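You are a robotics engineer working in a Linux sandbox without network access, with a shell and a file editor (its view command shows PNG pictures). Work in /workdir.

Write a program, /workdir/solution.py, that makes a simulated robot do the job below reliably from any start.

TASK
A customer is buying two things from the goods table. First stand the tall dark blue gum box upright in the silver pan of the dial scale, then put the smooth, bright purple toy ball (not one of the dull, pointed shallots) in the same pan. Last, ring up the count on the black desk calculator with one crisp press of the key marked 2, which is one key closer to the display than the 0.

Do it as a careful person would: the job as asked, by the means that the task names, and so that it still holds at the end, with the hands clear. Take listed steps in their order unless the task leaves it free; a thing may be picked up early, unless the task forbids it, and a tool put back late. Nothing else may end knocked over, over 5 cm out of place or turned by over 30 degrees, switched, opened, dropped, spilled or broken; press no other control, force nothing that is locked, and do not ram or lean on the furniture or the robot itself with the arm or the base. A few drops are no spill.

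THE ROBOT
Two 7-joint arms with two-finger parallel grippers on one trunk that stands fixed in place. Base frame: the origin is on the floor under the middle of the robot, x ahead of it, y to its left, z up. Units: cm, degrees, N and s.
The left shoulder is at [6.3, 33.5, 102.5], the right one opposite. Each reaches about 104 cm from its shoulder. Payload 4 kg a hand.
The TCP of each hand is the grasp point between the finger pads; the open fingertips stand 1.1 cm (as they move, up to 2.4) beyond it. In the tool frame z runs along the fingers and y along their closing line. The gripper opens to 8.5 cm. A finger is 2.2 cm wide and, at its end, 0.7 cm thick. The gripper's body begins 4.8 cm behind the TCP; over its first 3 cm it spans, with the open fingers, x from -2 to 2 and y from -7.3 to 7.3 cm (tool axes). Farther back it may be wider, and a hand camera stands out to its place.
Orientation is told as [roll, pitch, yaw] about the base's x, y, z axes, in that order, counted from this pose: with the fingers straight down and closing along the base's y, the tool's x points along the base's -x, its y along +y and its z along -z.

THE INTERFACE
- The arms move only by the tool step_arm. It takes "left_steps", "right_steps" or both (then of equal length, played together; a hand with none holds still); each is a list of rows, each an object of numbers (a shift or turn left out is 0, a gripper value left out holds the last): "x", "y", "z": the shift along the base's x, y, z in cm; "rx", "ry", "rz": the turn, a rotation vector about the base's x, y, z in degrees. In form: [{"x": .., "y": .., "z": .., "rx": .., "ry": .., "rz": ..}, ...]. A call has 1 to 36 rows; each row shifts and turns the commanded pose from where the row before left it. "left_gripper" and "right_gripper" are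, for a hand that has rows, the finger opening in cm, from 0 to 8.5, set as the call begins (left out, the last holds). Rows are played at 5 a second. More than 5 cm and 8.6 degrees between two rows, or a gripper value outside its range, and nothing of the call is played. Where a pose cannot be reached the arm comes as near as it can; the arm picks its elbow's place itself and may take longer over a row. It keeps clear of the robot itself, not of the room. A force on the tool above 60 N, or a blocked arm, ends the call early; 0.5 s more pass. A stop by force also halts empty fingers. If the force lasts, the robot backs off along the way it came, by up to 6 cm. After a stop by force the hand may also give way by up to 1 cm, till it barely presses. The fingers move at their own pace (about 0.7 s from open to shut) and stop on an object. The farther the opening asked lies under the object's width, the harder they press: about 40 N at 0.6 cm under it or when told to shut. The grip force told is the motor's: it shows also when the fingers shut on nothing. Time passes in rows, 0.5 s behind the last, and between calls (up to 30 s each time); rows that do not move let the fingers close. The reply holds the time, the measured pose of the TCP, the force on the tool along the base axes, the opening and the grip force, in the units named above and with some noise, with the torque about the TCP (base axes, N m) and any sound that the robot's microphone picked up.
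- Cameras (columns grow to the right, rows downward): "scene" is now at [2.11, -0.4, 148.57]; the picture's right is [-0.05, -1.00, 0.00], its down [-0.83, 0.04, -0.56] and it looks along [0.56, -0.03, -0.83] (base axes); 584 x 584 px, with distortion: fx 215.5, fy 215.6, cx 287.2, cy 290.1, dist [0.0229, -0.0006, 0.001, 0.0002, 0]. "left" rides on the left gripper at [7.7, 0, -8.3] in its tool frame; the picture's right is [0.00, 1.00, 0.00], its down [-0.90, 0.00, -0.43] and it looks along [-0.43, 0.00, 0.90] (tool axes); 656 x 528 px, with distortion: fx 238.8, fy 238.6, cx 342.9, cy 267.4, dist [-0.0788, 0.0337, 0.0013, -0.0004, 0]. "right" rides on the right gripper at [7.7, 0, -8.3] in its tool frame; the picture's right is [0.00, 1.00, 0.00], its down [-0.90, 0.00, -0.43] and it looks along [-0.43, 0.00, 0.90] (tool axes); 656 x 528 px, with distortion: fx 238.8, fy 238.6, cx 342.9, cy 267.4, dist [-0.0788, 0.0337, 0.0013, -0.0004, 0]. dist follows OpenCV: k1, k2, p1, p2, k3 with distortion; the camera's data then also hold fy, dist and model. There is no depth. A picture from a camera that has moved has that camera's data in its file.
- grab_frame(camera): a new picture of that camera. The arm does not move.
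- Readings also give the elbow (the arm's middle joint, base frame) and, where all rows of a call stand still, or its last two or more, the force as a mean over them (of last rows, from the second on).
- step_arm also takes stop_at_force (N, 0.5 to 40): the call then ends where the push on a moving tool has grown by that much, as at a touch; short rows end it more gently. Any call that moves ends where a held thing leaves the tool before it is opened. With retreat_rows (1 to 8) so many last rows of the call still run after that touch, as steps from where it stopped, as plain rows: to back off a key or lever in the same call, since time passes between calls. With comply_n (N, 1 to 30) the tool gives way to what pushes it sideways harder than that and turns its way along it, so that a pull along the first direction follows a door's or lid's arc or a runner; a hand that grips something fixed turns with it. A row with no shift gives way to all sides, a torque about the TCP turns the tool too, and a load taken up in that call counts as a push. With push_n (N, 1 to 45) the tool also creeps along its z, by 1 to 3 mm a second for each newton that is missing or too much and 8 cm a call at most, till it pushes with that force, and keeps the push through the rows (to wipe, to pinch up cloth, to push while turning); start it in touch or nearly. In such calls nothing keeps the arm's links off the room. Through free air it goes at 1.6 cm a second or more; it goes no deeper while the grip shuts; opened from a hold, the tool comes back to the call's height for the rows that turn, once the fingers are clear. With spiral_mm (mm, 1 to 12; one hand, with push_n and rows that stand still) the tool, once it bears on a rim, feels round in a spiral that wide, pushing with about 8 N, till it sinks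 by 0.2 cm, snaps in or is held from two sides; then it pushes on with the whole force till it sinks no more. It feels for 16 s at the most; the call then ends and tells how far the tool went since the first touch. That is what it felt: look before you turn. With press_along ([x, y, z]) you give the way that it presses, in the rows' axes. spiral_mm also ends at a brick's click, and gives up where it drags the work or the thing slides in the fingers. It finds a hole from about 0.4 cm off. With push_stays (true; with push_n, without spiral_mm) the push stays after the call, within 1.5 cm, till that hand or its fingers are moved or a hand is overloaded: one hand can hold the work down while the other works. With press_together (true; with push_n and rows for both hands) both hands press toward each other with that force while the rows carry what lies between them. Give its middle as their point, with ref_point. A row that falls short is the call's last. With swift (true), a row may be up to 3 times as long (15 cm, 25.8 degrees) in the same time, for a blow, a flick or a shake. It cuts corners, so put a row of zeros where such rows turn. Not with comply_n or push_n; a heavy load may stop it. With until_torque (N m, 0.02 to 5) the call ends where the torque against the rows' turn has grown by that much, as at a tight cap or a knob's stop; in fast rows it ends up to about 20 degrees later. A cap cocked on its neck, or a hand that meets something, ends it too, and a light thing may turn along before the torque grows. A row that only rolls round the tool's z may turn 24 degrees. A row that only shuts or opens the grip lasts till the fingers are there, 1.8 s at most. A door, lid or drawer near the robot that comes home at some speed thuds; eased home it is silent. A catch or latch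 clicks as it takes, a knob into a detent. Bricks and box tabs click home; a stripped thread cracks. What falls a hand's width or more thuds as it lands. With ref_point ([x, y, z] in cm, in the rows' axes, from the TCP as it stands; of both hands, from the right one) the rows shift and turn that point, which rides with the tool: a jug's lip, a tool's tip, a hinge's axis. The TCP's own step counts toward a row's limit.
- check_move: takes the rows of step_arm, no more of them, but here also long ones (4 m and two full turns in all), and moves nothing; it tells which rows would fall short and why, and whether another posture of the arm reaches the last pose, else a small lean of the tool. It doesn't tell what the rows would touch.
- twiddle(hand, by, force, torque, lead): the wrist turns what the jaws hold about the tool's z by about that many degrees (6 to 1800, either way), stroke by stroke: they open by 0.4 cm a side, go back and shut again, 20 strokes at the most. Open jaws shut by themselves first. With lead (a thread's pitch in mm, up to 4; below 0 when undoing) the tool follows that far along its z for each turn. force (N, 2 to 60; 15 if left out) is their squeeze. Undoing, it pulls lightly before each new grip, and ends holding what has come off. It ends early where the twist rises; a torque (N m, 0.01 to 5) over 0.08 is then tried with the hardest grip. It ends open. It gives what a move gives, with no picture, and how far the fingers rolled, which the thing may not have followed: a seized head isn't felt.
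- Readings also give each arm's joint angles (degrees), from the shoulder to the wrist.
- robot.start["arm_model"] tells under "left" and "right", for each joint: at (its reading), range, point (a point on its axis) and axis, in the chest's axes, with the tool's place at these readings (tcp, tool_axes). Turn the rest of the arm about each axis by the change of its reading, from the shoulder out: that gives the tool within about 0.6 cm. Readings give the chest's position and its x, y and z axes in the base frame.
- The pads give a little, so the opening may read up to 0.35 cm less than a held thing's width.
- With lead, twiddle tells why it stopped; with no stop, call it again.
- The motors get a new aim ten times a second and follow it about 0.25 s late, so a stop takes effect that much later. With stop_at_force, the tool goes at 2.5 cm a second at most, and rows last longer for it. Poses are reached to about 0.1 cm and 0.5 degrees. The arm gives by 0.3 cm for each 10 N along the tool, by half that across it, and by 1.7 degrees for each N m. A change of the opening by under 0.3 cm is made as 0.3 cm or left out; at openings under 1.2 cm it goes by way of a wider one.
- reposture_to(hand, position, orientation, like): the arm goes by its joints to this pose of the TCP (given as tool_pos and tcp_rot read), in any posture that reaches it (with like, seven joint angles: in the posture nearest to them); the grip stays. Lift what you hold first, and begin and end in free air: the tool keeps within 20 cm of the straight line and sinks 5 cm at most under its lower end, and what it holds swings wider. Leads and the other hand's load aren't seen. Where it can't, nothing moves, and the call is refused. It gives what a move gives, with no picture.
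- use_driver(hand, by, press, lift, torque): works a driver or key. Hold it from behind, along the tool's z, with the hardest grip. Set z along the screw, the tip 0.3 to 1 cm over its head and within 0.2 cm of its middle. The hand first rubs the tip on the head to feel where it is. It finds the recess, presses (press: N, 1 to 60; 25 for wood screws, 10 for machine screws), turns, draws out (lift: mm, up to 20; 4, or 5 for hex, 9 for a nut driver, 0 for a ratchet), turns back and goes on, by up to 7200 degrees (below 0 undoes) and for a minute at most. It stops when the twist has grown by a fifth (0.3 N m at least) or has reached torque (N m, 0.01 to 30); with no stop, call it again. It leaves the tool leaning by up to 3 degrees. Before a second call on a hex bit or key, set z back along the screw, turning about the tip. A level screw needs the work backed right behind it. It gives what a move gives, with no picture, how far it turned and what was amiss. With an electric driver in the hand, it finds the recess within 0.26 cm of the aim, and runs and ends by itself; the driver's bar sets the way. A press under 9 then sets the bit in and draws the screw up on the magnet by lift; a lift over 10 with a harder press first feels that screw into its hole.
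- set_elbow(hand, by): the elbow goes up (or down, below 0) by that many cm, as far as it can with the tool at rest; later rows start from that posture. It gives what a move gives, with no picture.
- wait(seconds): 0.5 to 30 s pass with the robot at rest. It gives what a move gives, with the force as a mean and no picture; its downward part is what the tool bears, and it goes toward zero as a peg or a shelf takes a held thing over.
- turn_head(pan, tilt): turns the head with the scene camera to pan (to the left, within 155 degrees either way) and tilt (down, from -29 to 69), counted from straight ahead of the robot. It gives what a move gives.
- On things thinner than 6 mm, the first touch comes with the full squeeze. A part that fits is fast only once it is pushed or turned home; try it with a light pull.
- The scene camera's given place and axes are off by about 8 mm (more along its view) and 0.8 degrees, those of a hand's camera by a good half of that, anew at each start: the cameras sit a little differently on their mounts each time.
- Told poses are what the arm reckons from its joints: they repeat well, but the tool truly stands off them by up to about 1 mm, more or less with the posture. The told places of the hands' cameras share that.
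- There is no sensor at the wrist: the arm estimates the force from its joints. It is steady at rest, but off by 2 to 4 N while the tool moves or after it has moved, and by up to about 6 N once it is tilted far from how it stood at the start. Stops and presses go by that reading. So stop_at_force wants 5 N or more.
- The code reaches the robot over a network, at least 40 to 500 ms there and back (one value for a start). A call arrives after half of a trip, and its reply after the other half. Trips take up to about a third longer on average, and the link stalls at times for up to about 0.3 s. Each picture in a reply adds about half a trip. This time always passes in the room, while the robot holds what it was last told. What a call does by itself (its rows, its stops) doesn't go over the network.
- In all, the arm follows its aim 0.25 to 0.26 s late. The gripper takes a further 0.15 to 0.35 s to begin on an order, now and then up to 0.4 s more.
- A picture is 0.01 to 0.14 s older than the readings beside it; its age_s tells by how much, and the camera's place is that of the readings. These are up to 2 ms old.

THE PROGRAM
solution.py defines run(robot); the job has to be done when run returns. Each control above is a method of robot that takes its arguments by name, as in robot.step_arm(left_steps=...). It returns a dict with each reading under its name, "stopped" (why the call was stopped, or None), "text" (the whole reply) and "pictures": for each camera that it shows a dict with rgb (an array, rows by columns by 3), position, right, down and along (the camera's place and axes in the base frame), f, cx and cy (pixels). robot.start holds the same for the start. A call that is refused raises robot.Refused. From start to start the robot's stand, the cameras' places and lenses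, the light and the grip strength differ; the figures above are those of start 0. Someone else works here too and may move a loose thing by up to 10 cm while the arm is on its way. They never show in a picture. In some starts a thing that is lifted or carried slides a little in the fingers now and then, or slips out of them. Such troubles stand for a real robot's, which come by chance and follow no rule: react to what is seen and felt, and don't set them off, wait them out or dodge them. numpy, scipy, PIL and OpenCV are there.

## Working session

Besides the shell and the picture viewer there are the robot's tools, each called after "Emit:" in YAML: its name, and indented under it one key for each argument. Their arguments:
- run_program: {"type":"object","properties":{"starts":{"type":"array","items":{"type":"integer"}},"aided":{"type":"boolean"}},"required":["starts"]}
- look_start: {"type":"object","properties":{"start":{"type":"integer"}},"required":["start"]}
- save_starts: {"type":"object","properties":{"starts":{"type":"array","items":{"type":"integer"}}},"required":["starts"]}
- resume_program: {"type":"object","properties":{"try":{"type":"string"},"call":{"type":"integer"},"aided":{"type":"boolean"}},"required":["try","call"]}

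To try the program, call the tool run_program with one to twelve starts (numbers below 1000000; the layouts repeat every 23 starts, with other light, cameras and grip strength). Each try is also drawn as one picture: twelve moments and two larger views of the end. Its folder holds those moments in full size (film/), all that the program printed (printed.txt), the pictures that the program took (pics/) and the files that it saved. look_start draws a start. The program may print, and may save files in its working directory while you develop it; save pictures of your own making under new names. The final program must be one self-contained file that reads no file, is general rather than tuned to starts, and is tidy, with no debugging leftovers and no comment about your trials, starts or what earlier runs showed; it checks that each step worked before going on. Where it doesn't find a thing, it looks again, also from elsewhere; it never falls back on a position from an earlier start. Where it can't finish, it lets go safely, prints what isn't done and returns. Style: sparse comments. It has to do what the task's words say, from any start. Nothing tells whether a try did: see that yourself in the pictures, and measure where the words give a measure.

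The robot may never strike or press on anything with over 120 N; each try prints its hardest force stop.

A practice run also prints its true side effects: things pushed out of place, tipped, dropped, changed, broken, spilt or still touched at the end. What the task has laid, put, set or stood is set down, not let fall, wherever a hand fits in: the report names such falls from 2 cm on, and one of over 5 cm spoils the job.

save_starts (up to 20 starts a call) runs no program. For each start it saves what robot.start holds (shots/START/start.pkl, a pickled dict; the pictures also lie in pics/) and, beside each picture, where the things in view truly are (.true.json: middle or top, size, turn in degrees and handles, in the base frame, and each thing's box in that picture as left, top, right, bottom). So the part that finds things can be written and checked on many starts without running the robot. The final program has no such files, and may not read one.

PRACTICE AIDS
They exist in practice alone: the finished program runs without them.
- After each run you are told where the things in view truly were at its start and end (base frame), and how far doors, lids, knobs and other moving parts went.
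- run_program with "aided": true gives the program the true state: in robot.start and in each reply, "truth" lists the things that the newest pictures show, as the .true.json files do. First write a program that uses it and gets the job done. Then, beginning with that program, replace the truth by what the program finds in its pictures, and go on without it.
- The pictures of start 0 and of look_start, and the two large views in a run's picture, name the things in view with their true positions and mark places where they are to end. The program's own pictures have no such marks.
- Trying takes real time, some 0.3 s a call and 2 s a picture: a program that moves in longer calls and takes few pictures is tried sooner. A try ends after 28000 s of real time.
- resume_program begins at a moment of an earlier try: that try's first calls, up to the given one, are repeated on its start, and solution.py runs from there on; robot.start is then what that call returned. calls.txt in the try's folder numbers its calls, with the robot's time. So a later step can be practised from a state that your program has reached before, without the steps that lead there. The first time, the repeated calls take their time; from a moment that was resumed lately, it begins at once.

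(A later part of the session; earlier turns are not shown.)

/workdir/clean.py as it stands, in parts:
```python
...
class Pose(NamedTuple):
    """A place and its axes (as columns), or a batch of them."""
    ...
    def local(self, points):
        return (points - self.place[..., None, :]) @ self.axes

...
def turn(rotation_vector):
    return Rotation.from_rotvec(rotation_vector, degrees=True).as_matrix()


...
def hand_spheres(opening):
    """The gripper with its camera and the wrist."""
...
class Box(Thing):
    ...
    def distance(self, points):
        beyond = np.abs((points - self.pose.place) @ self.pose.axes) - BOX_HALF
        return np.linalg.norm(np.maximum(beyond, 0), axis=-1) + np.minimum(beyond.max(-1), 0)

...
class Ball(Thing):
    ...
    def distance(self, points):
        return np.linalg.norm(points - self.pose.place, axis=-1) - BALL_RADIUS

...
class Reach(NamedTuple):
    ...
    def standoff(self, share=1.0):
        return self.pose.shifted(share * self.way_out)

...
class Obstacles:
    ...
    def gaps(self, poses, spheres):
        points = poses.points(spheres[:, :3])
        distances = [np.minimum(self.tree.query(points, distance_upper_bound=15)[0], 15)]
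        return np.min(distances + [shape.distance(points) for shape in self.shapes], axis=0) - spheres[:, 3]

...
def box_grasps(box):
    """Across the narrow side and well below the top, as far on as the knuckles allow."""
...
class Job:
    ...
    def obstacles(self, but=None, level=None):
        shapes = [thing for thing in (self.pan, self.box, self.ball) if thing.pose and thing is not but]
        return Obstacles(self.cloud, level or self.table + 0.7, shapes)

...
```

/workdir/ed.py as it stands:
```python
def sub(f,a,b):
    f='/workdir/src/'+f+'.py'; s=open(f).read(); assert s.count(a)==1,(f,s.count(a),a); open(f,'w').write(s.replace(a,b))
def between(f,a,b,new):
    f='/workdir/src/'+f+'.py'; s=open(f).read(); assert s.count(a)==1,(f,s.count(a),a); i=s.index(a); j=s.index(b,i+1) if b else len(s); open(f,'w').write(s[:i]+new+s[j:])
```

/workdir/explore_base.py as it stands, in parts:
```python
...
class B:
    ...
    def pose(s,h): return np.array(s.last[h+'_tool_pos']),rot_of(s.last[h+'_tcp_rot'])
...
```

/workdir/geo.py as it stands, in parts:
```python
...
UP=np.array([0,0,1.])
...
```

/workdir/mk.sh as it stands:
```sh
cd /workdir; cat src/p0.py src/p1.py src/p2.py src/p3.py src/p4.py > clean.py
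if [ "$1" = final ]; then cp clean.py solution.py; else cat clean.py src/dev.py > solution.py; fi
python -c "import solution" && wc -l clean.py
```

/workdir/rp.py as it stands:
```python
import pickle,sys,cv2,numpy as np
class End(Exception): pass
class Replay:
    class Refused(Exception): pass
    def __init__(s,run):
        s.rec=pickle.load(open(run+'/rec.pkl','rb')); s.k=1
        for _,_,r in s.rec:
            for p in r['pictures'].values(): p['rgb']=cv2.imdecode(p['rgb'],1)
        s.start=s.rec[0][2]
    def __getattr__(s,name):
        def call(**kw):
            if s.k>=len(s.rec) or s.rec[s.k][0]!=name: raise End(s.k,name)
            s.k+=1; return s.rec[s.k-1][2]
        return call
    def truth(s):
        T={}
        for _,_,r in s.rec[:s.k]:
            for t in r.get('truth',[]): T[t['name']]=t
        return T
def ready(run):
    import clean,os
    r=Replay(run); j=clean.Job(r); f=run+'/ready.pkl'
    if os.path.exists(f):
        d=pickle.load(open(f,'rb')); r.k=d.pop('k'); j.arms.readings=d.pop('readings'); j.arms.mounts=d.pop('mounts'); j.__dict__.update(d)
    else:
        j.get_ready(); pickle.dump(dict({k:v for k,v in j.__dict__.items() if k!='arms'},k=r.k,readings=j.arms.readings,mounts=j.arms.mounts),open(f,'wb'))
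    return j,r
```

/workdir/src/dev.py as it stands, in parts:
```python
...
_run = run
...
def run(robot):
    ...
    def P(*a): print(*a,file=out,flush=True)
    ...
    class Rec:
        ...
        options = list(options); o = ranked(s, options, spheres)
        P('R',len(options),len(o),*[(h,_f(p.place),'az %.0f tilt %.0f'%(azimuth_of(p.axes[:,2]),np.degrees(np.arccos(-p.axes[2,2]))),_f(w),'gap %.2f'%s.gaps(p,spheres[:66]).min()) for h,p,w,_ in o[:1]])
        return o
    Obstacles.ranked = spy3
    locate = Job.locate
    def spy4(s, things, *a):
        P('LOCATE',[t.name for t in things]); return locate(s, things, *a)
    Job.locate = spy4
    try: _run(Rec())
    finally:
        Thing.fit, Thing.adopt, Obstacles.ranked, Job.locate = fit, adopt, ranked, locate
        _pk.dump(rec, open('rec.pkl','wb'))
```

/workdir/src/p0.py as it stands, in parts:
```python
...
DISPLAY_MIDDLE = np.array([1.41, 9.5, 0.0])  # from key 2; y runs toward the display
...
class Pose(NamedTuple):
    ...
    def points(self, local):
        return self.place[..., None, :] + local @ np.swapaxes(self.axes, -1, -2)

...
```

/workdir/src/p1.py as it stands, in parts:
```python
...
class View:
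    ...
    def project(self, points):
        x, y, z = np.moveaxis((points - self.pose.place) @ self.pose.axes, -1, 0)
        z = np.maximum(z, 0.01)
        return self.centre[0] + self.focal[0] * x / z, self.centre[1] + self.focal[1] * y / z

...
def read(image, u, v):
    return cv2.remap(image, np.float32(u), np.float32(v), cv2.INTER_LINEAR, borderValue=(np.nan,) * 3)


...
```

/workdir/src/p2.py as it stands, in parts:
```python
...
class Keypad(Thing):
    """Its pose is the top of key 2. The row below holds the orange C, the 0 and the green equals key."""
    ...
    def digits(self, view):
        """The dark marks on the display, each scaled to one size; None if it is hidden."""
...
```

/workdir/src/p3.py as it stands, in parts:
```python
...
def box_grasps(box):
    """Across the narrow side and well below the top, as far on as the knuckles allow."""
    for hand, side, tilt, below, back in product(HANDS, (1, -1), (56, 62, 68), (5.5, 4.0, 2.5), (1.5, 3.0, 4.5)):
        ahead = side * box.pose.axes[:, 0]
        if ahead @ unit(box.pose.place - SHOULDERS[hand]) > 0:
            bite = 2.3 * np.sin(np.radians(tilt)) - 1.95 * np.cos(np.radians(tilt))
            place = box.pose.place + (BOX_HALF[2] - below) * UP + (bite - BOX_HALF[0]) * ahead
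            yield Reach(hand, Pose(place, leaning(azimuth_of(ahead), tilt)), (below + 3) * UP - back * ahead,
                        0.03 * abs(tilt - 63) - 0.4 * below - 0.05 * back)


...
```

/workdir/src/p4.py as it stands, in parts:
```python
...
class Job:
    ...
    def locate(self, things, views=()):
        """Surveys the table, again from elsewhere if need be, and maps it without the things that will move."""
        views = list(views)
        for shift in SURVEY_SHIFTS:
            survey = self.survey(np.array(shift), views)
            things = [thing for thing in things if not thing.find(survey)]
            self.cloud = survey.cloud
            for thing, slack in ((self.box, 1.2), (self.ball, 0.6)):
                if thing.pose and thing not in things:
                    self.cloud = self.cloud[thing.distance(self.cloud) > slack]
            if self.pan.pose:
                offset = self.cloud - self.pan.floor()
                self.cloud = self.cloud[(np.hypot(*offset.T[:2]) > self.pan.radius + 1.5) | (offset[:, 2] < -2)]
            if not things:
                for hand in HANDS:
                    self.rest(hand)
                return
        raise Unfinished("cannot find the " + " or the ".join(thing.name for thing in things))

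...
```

```bash
cd /workdir && cat > t2.py <<'E'
from rp import *
from clean import *
j,r=ready('runs/016_start1')
c=j.cloud; d=j.box.distance(c); k=(d<3.5)&(c[:,2]>69)
print(np.c_[j.box.pose.local(c[k]),d[k]].round(1)[::4].tolist())
for slack in (1.2,2.0,2.6):
    j.cloud=c[d>slack]
    ob=j.obstacles(but=j.box); sp=hand_spheres(7.0)
    for q in box_grasps(j.box):
        if q.hand=='left' and q.way_out[2]>8 and np.hypot(*q.way_out[:2])<3.1:
            g=np.min([ob.gaps(q.standoff(s),sp) for s in (0,.3,.6,1)],0); k=g.argmin()
            print(slack,'tilt %.0f'%np.degrees(np.arccos(-q.pose.axes[2,2])),q.way_out.round(1),g.min().round(2),sp[k].round(1),np.exp(-g/.6).sum().round(2))
E
python t2.py
```

```text
[[4.9, -3.8, -0.7, 1.5], [-2.1, -1.3, 10.1, 1.8], [-6.2, -4.7, 8.1, 3.0], [-5.6, -5.1, 6.3, 3.0], [-6.3, 2.7, 10.7, 3.2], [-6.1, 2.3, 10.7, 3.1], [-5.8, 3.3, 10.5, 2.9], [-6.7, 2.0, 10.5, 3.3], [-5.9, 4.0, 10.7, 3.4], [-6.3, -5.1, 6.8, 3.4], [1.5, 3.6, 4.3, 1.2], [-5.1, -5.4, 6.7, 3.1], [2.3, -4.1, 4.7, 1.7], [-6.4, 3.0, 9.8, 2.8], [-6.7, 2.3, 10.6, 3.4], [2.5, -4.1, 4.4, 1.7], [-6.0, 3.4, 10.1, 2.8]]
1.2 tilt 56 [-1.2  1.   8.5] -0.38 [ 0.5 -4.1  0.3  0.6] 11.51
1.2 tilt 56 [-2.3  1.9  8.5] -0.38 [ 0.5 -4.1  0.3  0.6] 12.09
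1.2 tilt 62 [-1.2  1.   8.5] -0.44 [ 0.5 -4.1  0.3  0.6] 13.79
1.2 tilt 62 [-2.3  1.9  8.5] -0.44 [ 0.5 -4.1  0.3  0.6] 14.46
1.2 tilt 68 [-1.2  1.   8.5] -0.51 [-0.5 -4.1  0.3  0.6] 15.78
1.2 tilt 68 [-2.3  1.9  8.5] -0.51 [-0.5 -4.1  0.3  0.6] 16.25
2.0 tilt 56 [-1.2  1.   8.5] 0.68 [-0.6  6.1 -7.2  0.9] 0.78
2.0 tilt 56 [-2.3  1.9  8.5] 0.27 [-0.6  6.1 -7.2  0.9] 1.36
2.0 tilt 62 [-1.2  1.   8.5] 0.58 [-0.6  6.1 -7.2  0.9] 0.87
2.0 tilt 62 [-2.3  1.9  8.5] 0.25 [-0.6  6.1 -7.2  0.9] 1.55
2.0 tilt 68 [-1.2  1.   8.5] 0.36 [-0.6  6.1 -7.2  0.9] 1.12
2.0 tilt 68 [-2.3  1.9  8.5] 0.15 [-0.6  6.1 -7.2  0.9] 1.85
2.6 tilt 56 [-1.2  1.   8.5] 0.68 [-0.6  6.1 -7.2  0.9] 0.77
2.6 tilt 56 [-2.3  1.9  8.5] 0.27 [-0.6  6.1 -7.2  0.9] 1.35
2.6 tilt 62 [-1.2  1.   8.5] 0.58 [-0.6  6.1 -7.2  0.9] 0.87
2.6 tilt 62 [-2.3  1.9  8.5] 0.25 [-0.6  6.1 -7.2  0.9] 1.55
2.6 tilt 68 [-1.2  1.   8.5] 0.36 [-0.6  6.1 -7.2  0.9] 1.12
2.6 tilt 68 [-2.3  1.9  8.5] 0.15 [-0.6  6.1 -7.2  0.9] 1.85
```

```bash
cd /workdir && python - <<'E'
from ed import *
sub('p4','(self.box, 1.2), (self.ball, 0.6)','(self.box, 2.6), (self.ball, 0.6)')
sub('p3','(1.5, 3.0, 4.5)','(1.0, 2.5, 4.0)')
E
sh mk.sh
```

```text
1069 clean.py
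```

Emit:
run_program:
  starts: [1]
  aided: true

```text
start 1: the program ran to its end; ended at 163 s after 89 calls; force stops 0; side effects: none; picture: runs/017_start1/film.png
truly, at the start (base frame, cm): mint gum box middle [79.9, -3.7, 69.7], turned -131.0 degrees; scale pan middle [71.1, -21.8, 89.7], turned -133.0 degrees; toy ball middle [55.4, -17.7, 63.2], turned -135.0 degrees; calculator two key middle [82.3, 17.1, 63.4], slid to -0.0 (shut 0.0, open 0.2); price card middle [71.1, -21.8, 87.4], its own corners [[70.8, -16.5, 87.3], [66.5, -24.4, 87.3], [71.4, -27.1, 87.3], [75.7, -19.2, 87.3]], 100% lying open
truly, at the end (base frame, cm): mint gum box middle [71.5, -21.2, 95.6], turned -130.0 degrees; scale pan middle [71.1, -21.8, 89.6], turned -133.0 degrees; toy ball middle [68.4, -24.8, 89.0], turned -138.0 degrees; calculator two key middle [82.4, 17.1, 63.4], slid to -0.0 (shut 0.0, open 0.2); price card middle [71.0, -21.7, 87.3], its own corners [[70.8, -16.4, 87.3], [66.4, -24.3, 87.3], [71.3, -27.0, 87.3], [75.7, -19.1, 87.3]], 100% lying open
truly, parts that move: calculator two key slides from 0 (shut) to 2 (open) mm: -0 at the start, -0 to -0 on the way, -0 at the end; scale needle turns from -60 (shut) to 420 (open) degrees: -0.1 at the start, -0.1 to 17.3 on the way, 11 at the end; calculator clear key slides from 0 (shut) to 2 (open) mm: -0 at the start, -0 to -0 on the way, -0 at the end; calculator zero key slides from 0 (shut) to 2 (open) mm: -0 at the start, -0 to -0 on the way, -0 at the end; calculator one key slides from 0 (shut) to 2 (open) mm: -0 at the start, -0 to -0 on the way, -0 at the end; calculator equals key slides from 0 (shut) to 2 (open) mm: -0 at the start, -0 to -0 on the way, -0 at the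 end; calculator plus key slides from 0 (shut) to 2 (open) mm: -0 at the start, -0 to -0 on the way, -0 at the end; scale platform slides from -2 (shut) to 16 (open) mm: -0 at the start, -0 to -0 on the way, -0 at the end
```

```bash
cd /workdir && tail -n +19 runs/017_start1/out.txt | cut -c1-170; cat runs/017_start1/printed.txt
```

```text
A Ball 0.68 [ 55.2 -17.7 63.2]
A Keypad 0.84 [82.2 17.1 63.5]
  m l 9 [ 48. 20. 112.] [-24   6  -3 118 -70  67 118] 8.53 0.1 t 62.8 
  m r 8 [ 40. -42. 111.9] [-65   0   0 124 -62  80 124] 8.53 0.1 t 65.3 
R 54 36 ('left', '[77.3 -1.4 72.6]', 'az -40 tilt 62', '[-0.8 0.6 8.5]', 'gap 0.83')
R 9 9 ('left', '[ 69.1 -19.2 98.5]', 'az -40 tilt 62', '[0. 0. 4.]', 'gap 5.63')
  m l 3 [ 48. 20. 112.] [-24   6  -3 117 -69  67 118] 7.05 0.2 t 67.3 
  m l 13 [76.5 -0.8 81.1] [  22   60    7   90 -144   38  154] 7.05 0.1 t 70.8 
F Box 1 0.84 [79.7 -3.6 69.9] tilt 0 err [-0.2 0.1 0.2] 0
F Box 1 0.86 [79.7 -3.6 69.6] tilt 0 err [-0.2 0.1 -0.1] 0
  m l 19 [77.4 -1.6 72.4] [  25   72   12   83 -148   44  154] 7.05 0.1 t 75.6 
  m l 3 [77.4 -1.6 72.4] [  25   72   12   83 -147   44  154] 4.73 14.4 t 77.7 
  m l 24 [ 77.9 -1.6 108.2] [ 18  37   1  78 -78  20  88] 4.73 14.0 t 83.9 
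F Box 2 0.69 [ 80.4 -3.6 105.4] tilt 0 err [ 0.1 0.2 -0.1] 0
  m l 10 [ 69. -19.2 107.3] [ 46  38  11  77 -72   6  67] 4.73 14.3 t 87.9 
F Box 2 0.57 [ 71.6 -21.3 104.4] tilt 1 err [ 0.1 -0. -0.2] 0
F Pan 1 0.57 [ 70.5 -22.1 92.1] tilt 0 err [-0.6 -0.3 2.4] 0
  m l 14 [ 68.8 -19.1 100.4] [ 21  47 -32  83 -47 -18  65] 4.73 14.4 t 92.9 
F Box 2 0.62 [ 71.4 -21.3 97.6] tilt 1 err [ 0. -0.1 -0.2] 2
  m l 2 [ 68.9 -19.1 99.7] [ 22  48 -30  82 -49 -18  66] 4.73 14.6 t 94.5 
  m l 27 [ 69. -19.1 98.2] [ 21  49 -32  83 -45 -19  64] 4.73 14.7 t 98.7 stopped in row 18 (left hand): the force on the tool changed by as much as 
  m l 3 [ 69. -19.1 98.2] [ 21  49 -32  83 -45 -19  64] 6.99 0.1 t 100.3 
  m l 5 [ 64.9 -15.6 101. ] [ 17  42 -36  93 -43 -22  60] 6.99 0.1 t 101.9 
F Box 2 0.78 [ 71.6 -21.1 95.3] tilt 1 err [ 0.1 0.1 -0.3] 0
  m l 13 [ 48.  19.9 112. ] [-80  41 -96 116 -16  29  70] 6.99 0.1 t 106.0 
R 740 65 ('right', '[ 54.9 -18.2 64.3]', 'az 54 tilt 28', '[-1.7 -2.3 5.3]', 'gap -0.26')
R 1995 525 ('right', '[ 67.9 -25.5 90.1]', 'az 50 tilt 36', '[0. 0. 4.]', 'gap 0.07')
  m r 3 [ 40. -42. 112.] [-65   0   0 124 -62  80 124] 4.32 0.0 t 110.3 
  m r 12 [ 52.5 -20.7 76.9] [-13  43 -20 119 -76   9 129] 4.32 0.0 t 113.5 
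F Ball 1 0.71 [ 55.2 -17.8 63.2] tilt 0 err [-0.2 -0.1 0. ] 0
  m r 5 [ 53.3 -20.5 69.6] [-28  64 -43 116 -63 -15 128] 4.32 0.1 t 115.4 
F Ball 1 0.72 [ 55.2 -17.8 63.2] tilt 0 err [-0.2 -0.1 0. ] 0
F Ball 2 0.71 [ 55.2 -17.8 63.3] tilt 0 err [-0.2 -0.1 0.1] 0
  m r 13 [ 54.9 -18.2 64.4] [-26  75 -46 111 -56 -21 126] 4.32 0.1 t 118.9 
  m r 3 [ 54.9 -18.2 64.4] [-26  75 -46 111 -56 -21 126] 3.36 17.3 t 120.7 
  m r 23 [ 52.5 -19.9 98. ] [  8  16   8 108 -36  43  77] 3.36 17.2 t 126.3 
  m r 17 [ 68. -25.4 98.8] [ -1  32   8  84 -45  52  84] 3.36 16.8 t 130.5 
F Pan 1 0.52 [ 70.7 -21.4 92.1] tilt 0 err [-0.4 0.4 2.5] 0
  m r 14 [ 68. -25.4 92.1] [ -3  37   5  90 -52  44  94] 3.36 17.3 t 134.2 
  m r 2 [ 67.9 -25.4 91.3] [ -4  37   5  90 -53  43  95] 3.36 17.1 t 135.2 
  m r 27 [ 67.9 -25.4 90.1] [ -4  38   4  91 -53  42  96] 3.36 16.6 t 138.8 stopped in row 15 (right hand): the force on the tool changed by as much as
  m r 3 [ 67.9 -25.4 90. ] [ -4  38   4  91 -53  42  96] 4.32 0.1 t 140.4 
  m r 5 [ 65.6 -28.1 94.9] [ -6  32   6  92 -49  47  94] 4.32 0.0 t 142.1 
F Ball 1 0.49 [ 68.3 -24.8 89.2] tilt 8 err [-0.1 -0.  0.2] 9
  m r 11 [ 40. -41.9 112. ] [-44   0  20 125 -62  80 124] 4.32 0.1 t 145.5 
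F Box 2 0.61 [ 71.3 -21.1 95.4] tilt 2 err [-0.2 0.1 -0.2] 0
R 190 80 ('left', '[81.9 17.2 66.4]', 'az -12 tilt 32', '[-4.1 0.9 6.8]', 'gap 2.91')
  m l 3 [ 48.  19.9 112. ] [-80  41 -97 116 -16  29  70] 0.0 31.1 t 148.5 
  m l 13 [77.8 18.3 73. ] [ 15  60   8  79 -41  10  37] 0.0 31.3 t 152.5 
F Keypad 1 2.14 [82.2 17.1 63.5] tilt 0 err [-0.1 0.  0.1] None
F Keypad 1 2.17 [82.2 17.1 63.3] tilt 0 err [-0.1 0. -0.1] None
  m l 5 [82. 17. 67.3] [ 17  70  12  66 -40  14  33] 0.0 32.0 t 155.3 
  m l 1 [81.8 17.1 67.2] [ 17  70  11  66 -40  13  33] 0.0 31.2 t 156.2 
  m l 3 [81.9 17.2 68.2] [ 17  69  12  67 -40  14  32] 0.0 31.2 t 157.5  heard: click
  m l 5 [77.8 18. 73. ] [ 16  60   8  79 -39  10  35] 0.0 31.4 t 159.3 
F Keypad 1 2.17 [82.3 17.1 63.3] tilt 0 err [-0.1 0. -0.1] None
  m l 13 [ 48.  20. 111.9] [-80  41 -96 116 -16  30  70] 0.0 31.7 t 162.8 
```

View /workdir/runs/017_start1/film.png

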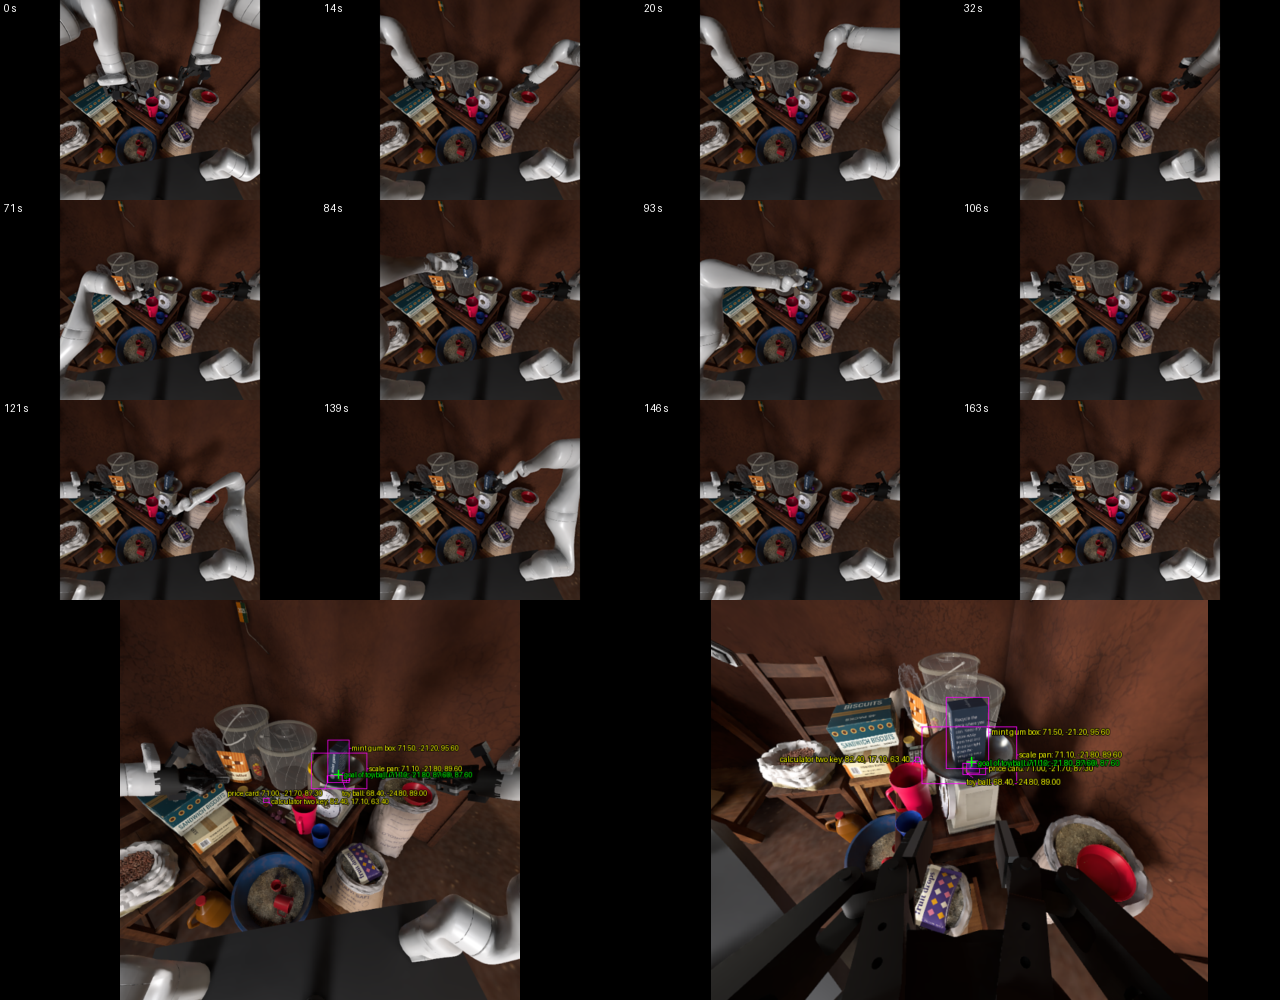

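```bash
cd /workdir && python - <<'E'
from ed import *
sub('dev','''    try: _run(Rec())
''','''    digits = Keypad.digits; seen = []
    def spy5(s, view):
        d = digits(s, view); seen.append(d)
        down, right = np.mgrid[1.5:-1.5:-0.06, -5:5:0.06]
        cv2.imwrite('disp%d.png'%len(seen), read(view.rgb, *view.project(s.pose.points(DISPLAY_MIDDLE + np.stack([right, down, 0*down], -1))))[...,::-1])
        P('D', d and len(d), *(['diff %.2f'%np.abs(d[-1]-seen[0][-1]).mean()] if d and seen[0] else []))
        return d
    Keypad.digits = spy5
    try: _run(Rec())
''')
sub('dev','Job.locate = fit, adopt, ranked, locate','Job.locate, Keypad.digits = fit, adopt, ranked, locate, digits')
E
sh mk.sh
cat > sm.py <<'E'
import sys,glob,re,cv2,numpy as np
rows=[]
for d in sorted(glob.glob('runs/%s_*'%sys.argv[1]),key=lambda s:int(s.split('start')[1])):
    L=open(d+'/out.txt').read().split('\n'); o=[]
    for l in L:
        w=l.split()
        if l.startswith('F ') and 'Pads' not in l: o.append(w[1][:3]+w[3][1:])
        elif l.startswith('A '): o.append('A:'+w[1][:3]+w[2][1:])
        elif l.startswith('R '):
            m=re.search(r"'(\w)\w+', '\[.* (\S+) ?\]', 'az (\S+) tilt (\d+).*gap (\S+)'",l); o.append('[%s z%s a%s t%s g%s]'%m.groups() if m else '[none]')
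        elif l.startswith('LOC'): o.append('LOC')
        elif l.startswith('D '): o.append(l.replace(' ',''))
        elif 'heard' in l: o.append(l[l.index('heard')+7:])
        elif 'left the' in l: o.append('DROP')
        elif l.startswith('  c'): o.append('short')
        elif 'stopped' in l: o.append('stop')
    print(d[9:],' '.join(o)); p=open(d+'/printed.txt').read().strip()
    if p: print('   >>',p[-400:])
    ims=[cv2.imread(f) for f in sorted(glob.glob(d+'/disp*.png'))]
    if ims:
        im=np.hstack([ims[0],ims[-1]]); cv2.putText(im,d[14:],(2,14),0,0.5,(0,0,255),1); rows.append(im)
if rows:
    while len(rows)%3: rows.append(0*rows[0])
    cv2.imwrite('v/d.png',np.vstack([np.hstack(rows[i:i+3]) for i in range(0,len(rows),3)]))
E
```

```text
1069 clean.py
```

Emit:
run_program:
  starts: [40,41,42,43,44,45]

```text
start 40: the program ran to its end; ended at 318 s after 206 calls; force stops 0; side effects: none; picture: runs/018_start40/film.png
truly, at the start (base frame, cm): mint gum box middle [80.4, 1.7, 69.7], turned -126.0 degrees; scale pan middle [73.0, -17.0, 89.7], turned -128.0 degrees; toy ball middle [57.1, -14.2, 63.2], turned -130.0 degrees; calculator two key middle [81.2, 22.6, 63.4], slid to -0.0 (shut 0.0, open 0.2)
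truly, at the end (base frame, cm): mint gum box middle [73.5, -16.5, 95.6], turned -126.0 degrees; scale pan middle [73.0, -17.0, 89.6], turned -128.0 degrees; toy ball middle [57.1, -14.2, 63.2], turned -130.0 degrees; calculator two key middle [81.2, 22.6, 63.4], slid to -0.0 (shut 0.0, open 0.2)
truly, parts that move: calculator two key slides from 0 (shut) to 2 (open) mm: -0 at the start, -0 to -0 on the way, -0 at the end; scale needle turns from -60 (shut) to 420 (open) degrees: -0.1 at the start, -0.1 to 10.7 on the way, 10.7 at the end; calculator clear key slides from 0 (shut) to 2 (open) mm: -0 at the start, -0 to -0 on the way, -0 at the end; calculator zero key slides from 0 (shut) to 2 (open) mm: -0 at the start, -0 to -0 on the way, -0 at the end; calculator plus key slides from 0 (shut) to 2 (open) mm: -0 at the start, -0 to -0 on the way, -0 at the end; calculator equals key slides from 0 (shut) to 2 (open) mm: -0 at the start, -0 to -0 on the way, -0 at the end; scale platform slides from -2 (shut) to 16 (open) mm: -0 at the start, -0 to -0 on the way, -0 at the end; ribbed bucket handle turns from 0 (shut) to 120 (open) degrees: -0 at the start, -0 to -0 on the way, -0 at the end
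Stopped: the toy ball did not get into the pan. Not done: put the toy ball in the pan; press the 2 once.

start 41: the program ran to its end; ended at 175 s after 89 calls; force stops 0; side effects: none; picture: runs/018_start41/film.png
truly, at the start (base frame, cm): mint gum box middle [82.1, -4.1, 69.7], turned -135.0 degrees; scale pan middle [72.1, -21.5, 89.7], turned -137.0 degrees; toy ball middle [56.7, -16.4, 63.2], turned -139.0 degrees; calculator two key middle [86.1, 16.4, 63.4], slid to -0.0 (shut 0.0, open 0.2)
truly, at the end (base frame, cm): mint gum box middle [72.6, -21.1, 95.6], turned -134.0 degrees; scale pan middle [72.1, -21.5, 89.6], turned -137.0 degrees; toy ball middle [69.7, -24.7, 89.0], turned -139.0 degrees; calculator two key middle [86.1, 16.5, 63.4], slid to -0.0 (shut 0.0, open 0.2)
truly, parts that move: calculator two key slides from 0 (shut) to 2 (open) mm: -0 at the start, -0 to -0 on the way, -0 at the end; scale needle turns from -60 (shut) to 420 (open) degrees: -0.1 at the start, -0.1 to 17.8 on the way, 11 at the end; calculator clear key slides from 0 (shut) to 2 (open) mm: -0 at the start, -0 to -0 on the way, -0 at the end; calculator zero key slides from 0 (shut) to 2 (open) mm: -0 at the start, -0 to -0 on the way, -0 at the end; calculator one key slides from 0 (shut) to 2 (open) mm: -0 at the start, -0 to -0 on the way, -0 at the end; calculator plus key slides from 0 (shut) to 2 (open) mm: -0 at the start, -0 to -0 on the way, -0 at the end; calculator equals key slides from 0 (shut) to 2 (open) mm: -0 at the start, -0 to -0 on the way, -0 at the end; scale platform slides from -2 (shut) to 16 (open) mm: -0 at the start, -0 to -0 on the way, -0 at the end

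start 42: the program ran to its end; ended at 230 s after 124 calls; force stops 0; side effects: none; picture: runs/018_start42/film.png
truly, at the start (base frame, cm): mint gum box middle [79.0, -9.3, 69.7], turned -135.0 degrees; scale pan middle [69.1, -26.7, 89.7], turned -137.0 degrees; toy ball middle [53.7, -21.6, 63.2], turned -139.0 degrees; calculator two key middle [82.9, 11.3, 63.4], slid to -0.0 (shut 0.0, open 0.2)
truly, at the end (base frame, cm): mint gum box middle [69.6, -26.3, 95.6], turned -134.0 degrees; scale pan middle [69.1, -26.7, 89.6], turned -137.0 degrees; toy ball middle [66.2, -29.6, 89.0], turned -138.0 degrees; calculator two key middle [83.0, 11.3, 63.4], slid to -0.0 (shut 0.0, open 0.2); price card middle [69.0, -26.8, 87.3], its own corners [[69.1, -21.5, 87.3], [64.2, -29.1, 87.3], [69.0, -32.1, 87.3], [73.8, -24.5, 87.3]], 100% lying open
truly, parts that move: calculator two key slides from 0 (shut) to 2 (open) mm: -0 at the start, -0 to -0 on the way, -0 at the end; scale needle turns from -60 (shut) to 420 (open) degrees: -0.1 at the start, -0.1 to 18.3 on the way, 11 at the end; calculator clear key slides from 0 (shut) to 2 (open) mm: -0 at the start, -0 to -0 on the way, -0 at the end; calculator one key slides from 0 (shut) to 2 (open) mm: -0 at the start, -0 to -0 on the way, -0 at the end; calculator zero key slides from 0 (shut) to 2 (open) mm: -0 at the start, -0 to -0 on the way, -0 at the end; calculator four key slides from 0 (shut) to 2 (open) mm: -0 at the start, -0 to -0 on the way, -0 at the end; calculator equals key slides from 0 (shut) to 2 (open) mm: -0 at the start, -0 to -0 on the way, -0 at the end; calculator plus key slides from 0 (shut) to 2 (open) mm: -0 at the start, -0 to -0 on the way, -0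 at the end

start 43: the program ran to its end; ended at 162 s after 89 calls; force stops 0; side effects: none; picture: runs/018_start43/film.png
truly, at the start (base frame, cm): mint gum box middle [83.0, -7.9, 69.7], turned -136.0 degrees; scale pan middle [72.6, -25.1, 89.7], turned -138.0 degrees; toy ball middle [57.3, -19.7, 63.2], turned -140.0 degrees; calculator two key middle [87.2, 12.6, 63.4], slid to -0.0 (shut 0.0, open 0.2)
truly, at the end (base frame, cm): mint gum box middle [73.3, -24.9, 95.6], turned -134.0 degrees; scale pan middle [72.6, -25.1, 89.6], turned -138.0 degrees; toy ball middle [70.0, -28.2, 89.0], turned -140.0 degrees; calculator two key middle [87.3, 12.6, 63.4], slid to -0.0 (shut 0.0, open 0.2); price card middle [72.6, -25.1, 87.3], its own corners [[72.8, -19.8, 87.3], [67.8, -27.3, 87.3], [72.5, -30.4, 87.3], [77.4, -22.9, 87.3]], 100% lying open
truly, parts that move: calculator two key slides from 0 (shut) to 2 (open) mm: -0 at the start, -0 to -0 on the way, -0 at the end; scale needle turns from -60 (shut) to 420 (open) degrees: -0.1 at the start, -0.1 to 16 on the way, 11.1 at the end; calculator clear key slides from 0 (shut) to 2 (open) mm: -0 at the start, -0 to -0 on the way, -0 at the end; calculator zero key slides from 0 (shut) to 2 (open) mm: -0 at the start, -0 to -0 on the way, -0 at the end; calculator one key slides from 0 (shut) to 2 (open) mm: -0 at the start, -0 to -0 on the way, -0 at the end; calculator plus key slides from 0 (shut) to 2 (open) mm: -0 at the start, -0 to -0 on the way, -0 at the end; scale platform slides from -2 (shut) to 16 (open) mm: -0 at the start, -0 to -0 on the way, -0 at the end; calculator equals key slides from 0 (shut) to 2 (open) mm: -0 at the start, -0 to -0 on the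 way, -0 at the end

start 44: the program ran to its end; ended at 168 s after 89 calls; force stops 0; side effects: none; picture: runs/018_start44/film.png
truly, at the start (base frame, cm): mint gum box middle [81.7, -10.1, 69.7], turned -138.0 degrees; scale pan middle [70.8, -26.9, 89.7], turned -140.0 degrees; toy ball middle [55.6, -21.0, 63.2], turned -142.0 degrees; calculator two key middle [86.6, 10.3, 63.4], slid to -0.0 (shut 0.0, open 0.2)
truly, at the end (base frame, cm): mint gum box middle [71.4, -26.6, 95.6], turned -136.0 degrees; scale pan middle [70.8, -26.9, 89.6], turned -140.0 degrees; toy ball middle [67.8, -30.4, 89.0], turned -147.0 degrees; calculator two key middle [86.7, 10.3, 63.4], slid to -0.0 (shut 0.0, open 0.2); price card middle [70.8, -27.0, 87.3], its own corners [[71.2, -21.7, 87.3], [65.9, -29.0, 87.3], [70.4, -32.3, 87.3], [75.7, -25.0, 87.3]], 100% lying open
truly, parts that move: calculator two key slides from 0 (shut) to 2 (open) mm: -0 at the start, -0 to -0 on the way, -0 at the end; scale needle turns from -60 (shut) to 420 (open) degrees: -0.1 at the start, -0.1 to 17.2 on the way, 11 at the end; calculator clear key slides from 0 (shut) to 2 (open) mm: -0 at the start, -0 to -0 on the way, -0 at the end; calculator one key slides from 0 (shut) to 2 (open) mm: -0 at the start, -0 to -0 on the way, -0 at the end; calculator zero key slides from 0 (shut) to 2 (open) mm: -0 at the start, -0 to -0 on the way, -0 at the end; calculator plus key slides from 0 (shut) to 2 (open) mm: -0 at the start, -0 to -0 on the way, -0 at the end; calculator equals key slides from 0 (shut) to 2 (open) mm: -0 at the start, -0 to -0 on the way, -0 at the end; scale platform slides from -2 (shut) to 16 (open) mm: -0 at the start, -0 to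 -0 on the way, -0 at the end

start 45: the program ran to its end; ended at 188 s after 89 calls; force stops 0; side effects: none; picture: runs/018_start45/film.png
truly, at the start (base frame, cm): mint gum box middle [80.4, -3.0, 69.7], turned -132.0 degrees; scale pan middle [71.3, -20.9, 89.7], turned -134.0 degrees; toy ball middle [55.6, -16.6, 63.2], turned -136.0 degrees; calculator two key middle [83.2, 17.8, 63.4], slid to -0.0 (shut 0.0, open 0.2); price card middle [71.3, -20.9, 87.4], its own corners [[71.1, -15.6, 87.3], [66.6, -23.4, 87.3], [71.5, -26.2, 87.3], [75.9, -18.4, 87.3]], 100% lying open
truly, at the end (base frame, cm): mint gum box middle [71.6, -20.3, 95.6], turned -131.0 degrees; scale pan middle [71.3, -20.9, 89.6], turned -134.0 degrees; toy ball middle [68.8, -24.0, 89.0], turned -136.0 degrees; calculator two key middle [83.3, 17.8, 63.4], slid to -0.0 (shut 0.0, open 0.2)
truly, parts that move: calculator two key slides from 0 (shut) to 2 (open) mm: -0 at the start, -0 to -0 on the way, -0 at the end; scale needle turns from -60 (shut) to 420 (open) degrees: -0.1 at the start, -0.1 to 15.8 on the way, 11 at the end; calculator clear key slides from 0 (shut) to 2 (open) mm: -0 at the start, -0 to -0 on the way, -0 at the end; calculator zero key slides from 0 (shut) to 2 (open) mm: -0 at the start, -0 to -0 on the way, -0 at the end; calculator one key slides from 0 (shut) to 2 (open) mm: -0 at the start, -0 to -0 on the way, -0 at the end; calculator plus key slides from 0 (shut) to 2 (open) mm: -0 at the start, -0 to -0 on the way, -0 at the end; scale platform slides from -2 (shut) to 16 (open) mm: -0 at the start, -0 to -0 on the way, -0 at the end; calculator equals key slides from 0 (shut) to 2 (open) mm: -0 at the start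, -0 to -0 on the way, -0 at the end
```

```bash
cd /workdir && python sm.py 018; grep -n -A9 "^R 740" runs/018_start40/out.txt | cut -c1-190 | head -34
```

```text
start40 LOC A:Box.78 A:Bal.67 A:Key.72 [l z72.5 a-36 t62 g0.75] [l z98.4 a-36 t62 g5.68] Box.82 Box.83 Box.64 Box.54 Pan.56 Box.61 stop Box.74 [r z64.4 a65 t32 g-0.11] [r z90.1 a54 t36 g0.06] Bal.69 Bal.74 Bal.71 stop LOC [l z64.7 a-63 t8 g-0.32] [l z90.1 a11 t40 g-0.02] Bal.74 Bal.71 Bal.73 stop LOC [r z64.5 a65 t36 g-0.12] [r z90.1 a54 t36 g0.06] Bal.73 Bal.75 Bal.74 stop LOC [r z64.5 a69 t36 g-0.27] [r z90.1 a54 t36 g0.06] Bal.71 Bal.75 Bal.73 stop LOC
   >> Stopped: the toy ball did not get into the pan. Not done: put the toy ball in the pan; press the 2 once.
start41 LOC A:Box.80 A:Bal.64 A:Key.74 [l z72.7 a-44 t62 g0.89] [l z98.5 a-44 t62 g5.65] Box.21 Box.85 Box.06 Box.72 Box.68 Pan.55 Box.67 stop Box.77 [r z64.7 a51 t32 g0.11] [r z90.1 a50 t36 g0.02] Bal.73 Bal.73 Pan.51 stop Bal.46 Box.57 [l z66.5 a-12 t32 g2.72] Key.02 Key.04 D1diff0.00 click Key.10 D1diff0.49
start42 LOC A:Box.86 A:Bal.63 A:Key.63 [l z72.9 a-44 t56 g1.02] [l z98.4 a-44 t56 g6.63] Box.91 Box.95 Box.85 Box.73 Pan.60 Box.70 stop Box.89 [r z64.6 a54 t32 g-0.27] [r z90. a46 t40 g0.32] Bal.71 Bal.71 Bal.72 stop LOC [r z64.6 a46 t32 g-0.24] [r z90. a46 t40 g0.32] Bal.74 Bal.74 Pan.49 stop Bal.47 Box.74 [l z66.2 a-16 t36 g3.11] Key.74 Key.73 D1diff0.00 click Key.74 D1diff0.47
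start43 LOC A:Box.86 A:Bal.63 A:Key.70 [l z72.9 a-44 t56 g0.45] [l z98.4 a-44 t56 g6.00] Box.97 Box.04 Box.87 Box.67 Pan.55 Box.67 stop Box.85 [r z64.6 a47 t36 g-0.13] [r z90.1 a47 t36 g-0.06] Bal.71 Bal.71 Bal.71 Pan.52 stop Bal.47 Box.69 [l z66.4 a-14 t32 g2.91] Key.93 Key.99 D1diff0.00 click Key.94 D1diff0.48
start44 LOC A:Box.78 A:Bal.66 A:Key.70 [l z72.7 a-46 t56 g0.20] [l z98.4 a-46 t56 g6.67] Box.91 Box.94 Box.73 Box.69 Pan.57 Box.61 stop Box.79 [r z64.6 a50 t28 g-0.11] [r z90.1 a46 t36 g-0.05] Bal.71 Bal.72 Bal.72 Pan.51 stop Bal.52 Box.61 [l z66.2 a-16 t36 g2.87] Key.92 Key.92 D1diff0.00 click Key.99 D1diff0.49
start45 LOC A:Box.86 A:Bal.69 A:Key.83 [l z72.6 a-41 t68 g-0.35] [l z98.5 a-41 t68 g4.61] Box.64 Box.57 Box.64 Box.66 Box.52 Pan.59 Box.61 stop Box.91 [r z64.5 a51 t36 g0.01] [r z90.1 a51 t36 g0.05] Bal.75 Bal.75 Pan.49 stop Bal.49 Box.65 [l z66.3 a-12 t32 g2.82] Key.94 Key.01 D1diff0.00 click Key.06 D1diff0.48
44:R 740 66 ('right', '[ 56.6 -14.8 64.4]', 'az 65 tilt 32', '[-1.4 -2.9 5.1]', 'gap -0.11')
45-R 1995 543 ('right', '[ 70.2 -21.  90.1]', 'az 54 tilt 36', '[0. 0. 4.]', 'gap 0.06')
46-  m r 3 [ 39.9 -42. 112.1] [ 43 -34  79 123 -34  50  95] 4.33 0.2 t 108.4 
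47-  m r 13 [ 54.8 -17.7 77. ] [154 -51 145 113 -23   9  92] 4.33 0.0 t 111.8 
48-F Ball 1 0.69 [ 56.9 -14.4 63.4] tilt 0
49-  m r 5 [ 55.2 -17.8 69.5] [154 -62 145 111 -19   2  94] 4.33 0.0 t 113.5 
50-F Ball 1 0.74 [ 56.9 -14.4 63.4] tilt 0
51-F Ball 2 0.71 [ 56.9 -14.4 63.4] tilt 0
52-  m r 13 [ 56.1 -16.1 66.4] [156 -67 145 108 -18   0  94] 4.33 0.4 t 116.4 stopped in row 10 (right hand): the force on the tool changed by as much as
53-  m r 3 [ 56.1 -16.1 66.4] [156 -67 145 108 -18   0  94] 4.33 0.1 t 117.6 
--
68:R 740 83 ('left', '[ 56.8 -14.1 64.7]', 'az -63 tilt 8', '[-0.4 0.7 5.9]', 'gap -0.32')
69-R 1995 63 ('left', '[ 67.6 -18.1 90.1]', 'az 11 tilt 40', '[0. 0. 4.]', 'gap -0.02')
70-  m l 3 [ 48. 20. 112.] [ -2   3  18 122 -73  65 117] 4.29 0.0 t 160.4 
71-  m l 15 [ 51.5 -15.5 75.3] [ 55  60  21  64 -27  51  34] 4.29 0.0 t 164.3 
72-F Ball 1 0.74 [ 56.9 -14.3 63.5] tilt 0
73-  m l 5 [ 56.5 -13.5 70.7] [ 49  67  20  58 -29  51  38] 4.29 0.1 t 166.0 
74-F Ball 1 0.71 [ 57. -14.3 63.5] tilt 0
75-F Ball 2 0.73 [ 57. -14.2 63.3] tilt 0
76-  m l 13 [ 56.9 -13.8 66.3] [ 49  72  19  55 -28  49  37] 4.29 0.1 t 169.2 stopped in row 12 (left hand): the force on the tool changed by as much as 
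77-  m l 3 [ 56.9 -13.8 66.3] [ 49  72  19  55 -28  49  37] 4.29 0.1 t 170.3 
--
93:R 740 80 ('right', '[ 56.6 -14.9 64.5]', 'az 65 tilt 36', '[-1.5 -3.2 4.9]', 'gap -0.12')
94-R 1995 543 ('right', '[ 70.2 -21.  90.1]', 'az 54 tilt 36', '[0. 0. 4.]', 'gap 0.06')
95-  m r 3 [ 40. -42. 111.9] [ 49 -47  71 123 -14  42  72] 4.33 0.1 t 217.9 
96-  m r 13 [ 55. -18.2 77. ] [145 -56 136 114   4   7  70] 4.33 0.0 t 221.9 
97-F Ball 1 0.73 [ 56.9 -14.4 63.6] tilt 0
98-  m r 5 [ 55.1 -18.2 69.2] [148 -66 141 112   8   0  72] 4.33 0.0 t 223.6 
99-F Ball 1 0.75 [ 56.9 -14.4 63.6] tilt 0
100-F Ball 2 0.74 [ 56.9 -14.4 63.5] tilt 0
101-  m r 13 [ 56. -16.2 66.4] [151 -70 142 109   8  -2  72] 4.33 0.6 t 226.5 stopped in row 11 (right hand): the force on the tool changed by as much as
102-  m r 3 [ 56. -16.2 66.4] [151 -70 142 109   8  -2  72] 4.33 0.0 t 227.7 
--
117:R 740 89 ('right', '[ 56.6 -14.9 64.5]', 'az 69 tilt 36', '[-1.3 -3.3 4.9]', 'gap -0.27')
```

View /workdir/v/d.png

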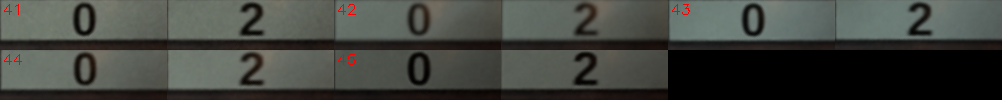

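```bash
cd /workdir && export OMP_NUM_THREADS=1 OPENBLAS_NUM_THREADS=1 && cat > rd.py <<'E'
import sys
from rp import *
for d in sys.argv[1:]:
    try: ready(d)
    except End as e: print(d,e)
E
(python rd.py runs/018_start40 runs/018_start41 runs/018_start42 & python rd.py runs/018_start43 runs/018_start44 runs/018_start45; wait)
cat > t2.py <<'E'
from rp import *
from clean import *
TR={40:(73.0,-17.0,-38),41:(72.1,-21.5,-47),42:(69.1,-26.7,-47),43:(72.6,-25.1,-48),44:(70.8,-26.9,-50),45:(71.3,-20.9,-44)}
if __name__=='__main__':
  ims=[]
  for s in (40,42,44):
    j,r=ready('runs/018_start%d'%s); x,y,ty=TR[s]; T=Pose(np.array([x,y,0.]),turn(ty*UP))
    c=T.local(j.cloud); S=26
    im=np.full((460,420,3),255,np.uint8)
    px=lambda p:(int((0-p[1])*S),int((-6-p[0])*S))
    for p in c[np.argsort(c[:,2])]:
        if p[2]<62.2: continue
        col=cv2.applyColorMap(np.uint8([[int(np.clip((p[2]-61)/12,0,1)*255)]]),cv2.COLORMAP_JET)[0,0]
        cv2.circle(im,px(p),2,col.tolist(),-1)
    cv2.circle(im,px(T.local(j.ball.pose.place[None])[0]),int(1.7*S),(255,0,255),1)
    cv2.line(im,px((-30,-11)),px((0,-11)),(0,0,0))
    ims.append(im)
  cv2.imwrite('v/c.png',np.hstack(ims))
E
python t2.py; cat geo.py | head -60
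```

```text
from lib import *
UP=np.array([0,0,1.])
def heading(az): return np.array([np.cos(np.radians(az)),np.sin(np.radians(az)),0.])
def tip_reach(w): return np.sqrt(5.7**2-(w/2-0.6)**2)-3.278
def hand_spheres(w):
    t,h,knee=tip_reach(w),w/2,5.4+0.1*w
    quarter=[(0.8,h+0.33,t-0.33,0.35),(0,h+0.33,t-0.33,0.35),(0.5,h+0.62,t-1.3,0.63),(0.5,h+0.65,t-2.6,0.65),
      (0.75,h+2.2,t-4.3,0.8),(1.2,h+0.9,t-4.2,0.75),(0.6,(h+2.2+knee)/2,(t-11.5)/2,0.85),(0.6,knee,-7.2,0.9),(0.6,4.2,-7.8,0.9),
      (1.3,(h+1.9)/2,(t-11.8)/2,0.7),(1,1,-6,1.2),(0,2,-8.3,2.2),(2.4,0,-11.2,1.6),(0,2.4,-11.2,1.6)]
    half=[(-4.2,0.7,-9,1.25),(-4.2,0.7,-11,1.25),(8.5,0,-9.7,2.0),(5.5,0,-11.5,0.9),(7,1.1,-14.7,1.6),(7,3.2,-14.7,1.6),(4.5,2.7,-14.7,1.6),
      (0,0,-12.5,4.0),(0,0,-16,4.1),(0,0,-20,4.2),(0,0,-24,4.6),(0,0,-28,5),(0,0,-32,5.5)]
    half+=quarter+[(-x,y,z,r) for x,y,z,r in quarter]
    return np.unique(half+[(x,-y,z,r) for x,y,z,r in half],axis=0)
class Block:
    def __init__(s,c,half,R): s.c,s.half,s.R=np.array(c,float),np.array(half,float),R
    def distance(s,P):
        q=np.abs((P-s.c)@s.R)-s.half
        return np.linalg.norm(np.maximum(q,0),axis=-1)+np.minimum(q.max(-1),0)
class Cone:
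    def __init__(s,top,r,depth,taper=0,axis=UP): s.top,s.r,s.depth,s.taper,s.axis=np.array(top,float),r,depth,taper,axis
    def distance(s,P):
        d=P-s.top; h=d@s.axis; rad=np.sqrt(np.maximum((d*d).sum(-1)-h*h,0))
        a=rad-s.r-s.taper*np.clip(h,-s.depth,0); b=np.maximum(h,-s.depth-h)
        return np.hypot(np.maximum(a,0),np.maximum(b,0))+np.minimum(np.maximum(a,b),0)
class Bowl:
    PROFILE=np.array([(0,-5.0),(6.3,-5.0),(8.6,-3.9),(10.4,-2.1),(11.6,-0.1),(12.7,0)])
    def __init__(s,top): s.top=np.array(top,float)
    def distance(s,P):
        d=P-s.top; r,h=np.hypot(d[...,0],d[...,1]),d[...,2]; out=np.inf
        for a,b in zip(s.PROFILE,s.PROFILE[1:]):
            e=b-a; t=np.clip(((r-a[0])*e[0]+(h-a[1])*e[1])/(e@e),0,1)
            out=np.minimum(out,np.hypot(r-a[0]-t*e[0],h-a[1]-t*e[1]))
        return out
def yawm(a): return Rot.from_euler('z',a,degrees=True).as_matrix()
def world(pan=(0,0),ty=0):
    M=yawm(ty); o=np.r_[pan[:2],0]; f=lambda *p: M@np.array(p,float)+o
    return dict(pan=Bowl(f(0,0,92.3)),base=Block(f(0,0,62.3),(10.5,8.3,0.9),M),body=Block(f(0,0,74),(8,6.6,12.5),M),
      dial=Cone(f(-9.8,0,74.3),8.7,3.5,0,-M[:,0]),jug=Cone(f(-19.6,5.4,82),5.7,20.5,0.055),cup=Cone(f(-21.7,-5.2,71.3),4.25,9.8,0.07),
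      jar=Cone(f(5.5,16.2,82.5),4.5,21),bucket=Cone(f(4.9,37,93.5),16.3,32,0.11),
      rimR=Block(f(-4,-12,62),(24.5,1,2.5),M),rimF=Block(f(-27.4,40,62),(1,53,2.5),M),table=Block(f(-4,40,58),(24.5,53,3.5),M),soap=Block(f(-14,24,64.5),(2.5,4.8,3),M))
def clear(W,p,R,w,n=3):
    S=hand_spheres(w); P=p+S[:,:3]@R.T
    d={k:(o.distance(P)-S[:,3]) for k,o in W.items()}
    return [(k,round(float(v.min()),1),tuple(S[v.argmin(),:3].round(0).tolist())) for k,v in sorted(d.items(),key=lambda kv:kv[1].min())[:n]]
if __name__=='__main__':
    W=world(); print(len(hand_spheres(4)))
    W2=dict(W); W2.pop('table')
    print('ball')
    for roll in (0,180):
        for az in (70,80,90,100,110):
            for t in (10,18,25):
                R=lean(az,t,roll); print(roll,az,t,clear(W2,np.array([-14,-8.2,63.2])-R[:,2]*1.2,R,4.6))
    print('box')
    for t in (25,30,35,40,45):
        R=lean(4,t,180); print(t,[clear(W,np.array([-7.1,19,76.2+h]),R,7.5,1) for h in (0,4,8,12)])
    print('place')
    W3=dict(W,box=Block((0,1,95.55),(4.25,2.4,8.25),np.eye(3)))
    for roll in (0,180):
      for t in (25,30,35,40,45):
        R=lean(90,t,roll); print(roll,t,clear(W3,np.array([0,-4.4,89.0])-R[:,2]*1.3,R,4.2,2),clear(dict(b=W3['box']),np.array([0,-4.4,89.0])-R[:,2]*1.3,R,4.2,1))
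```

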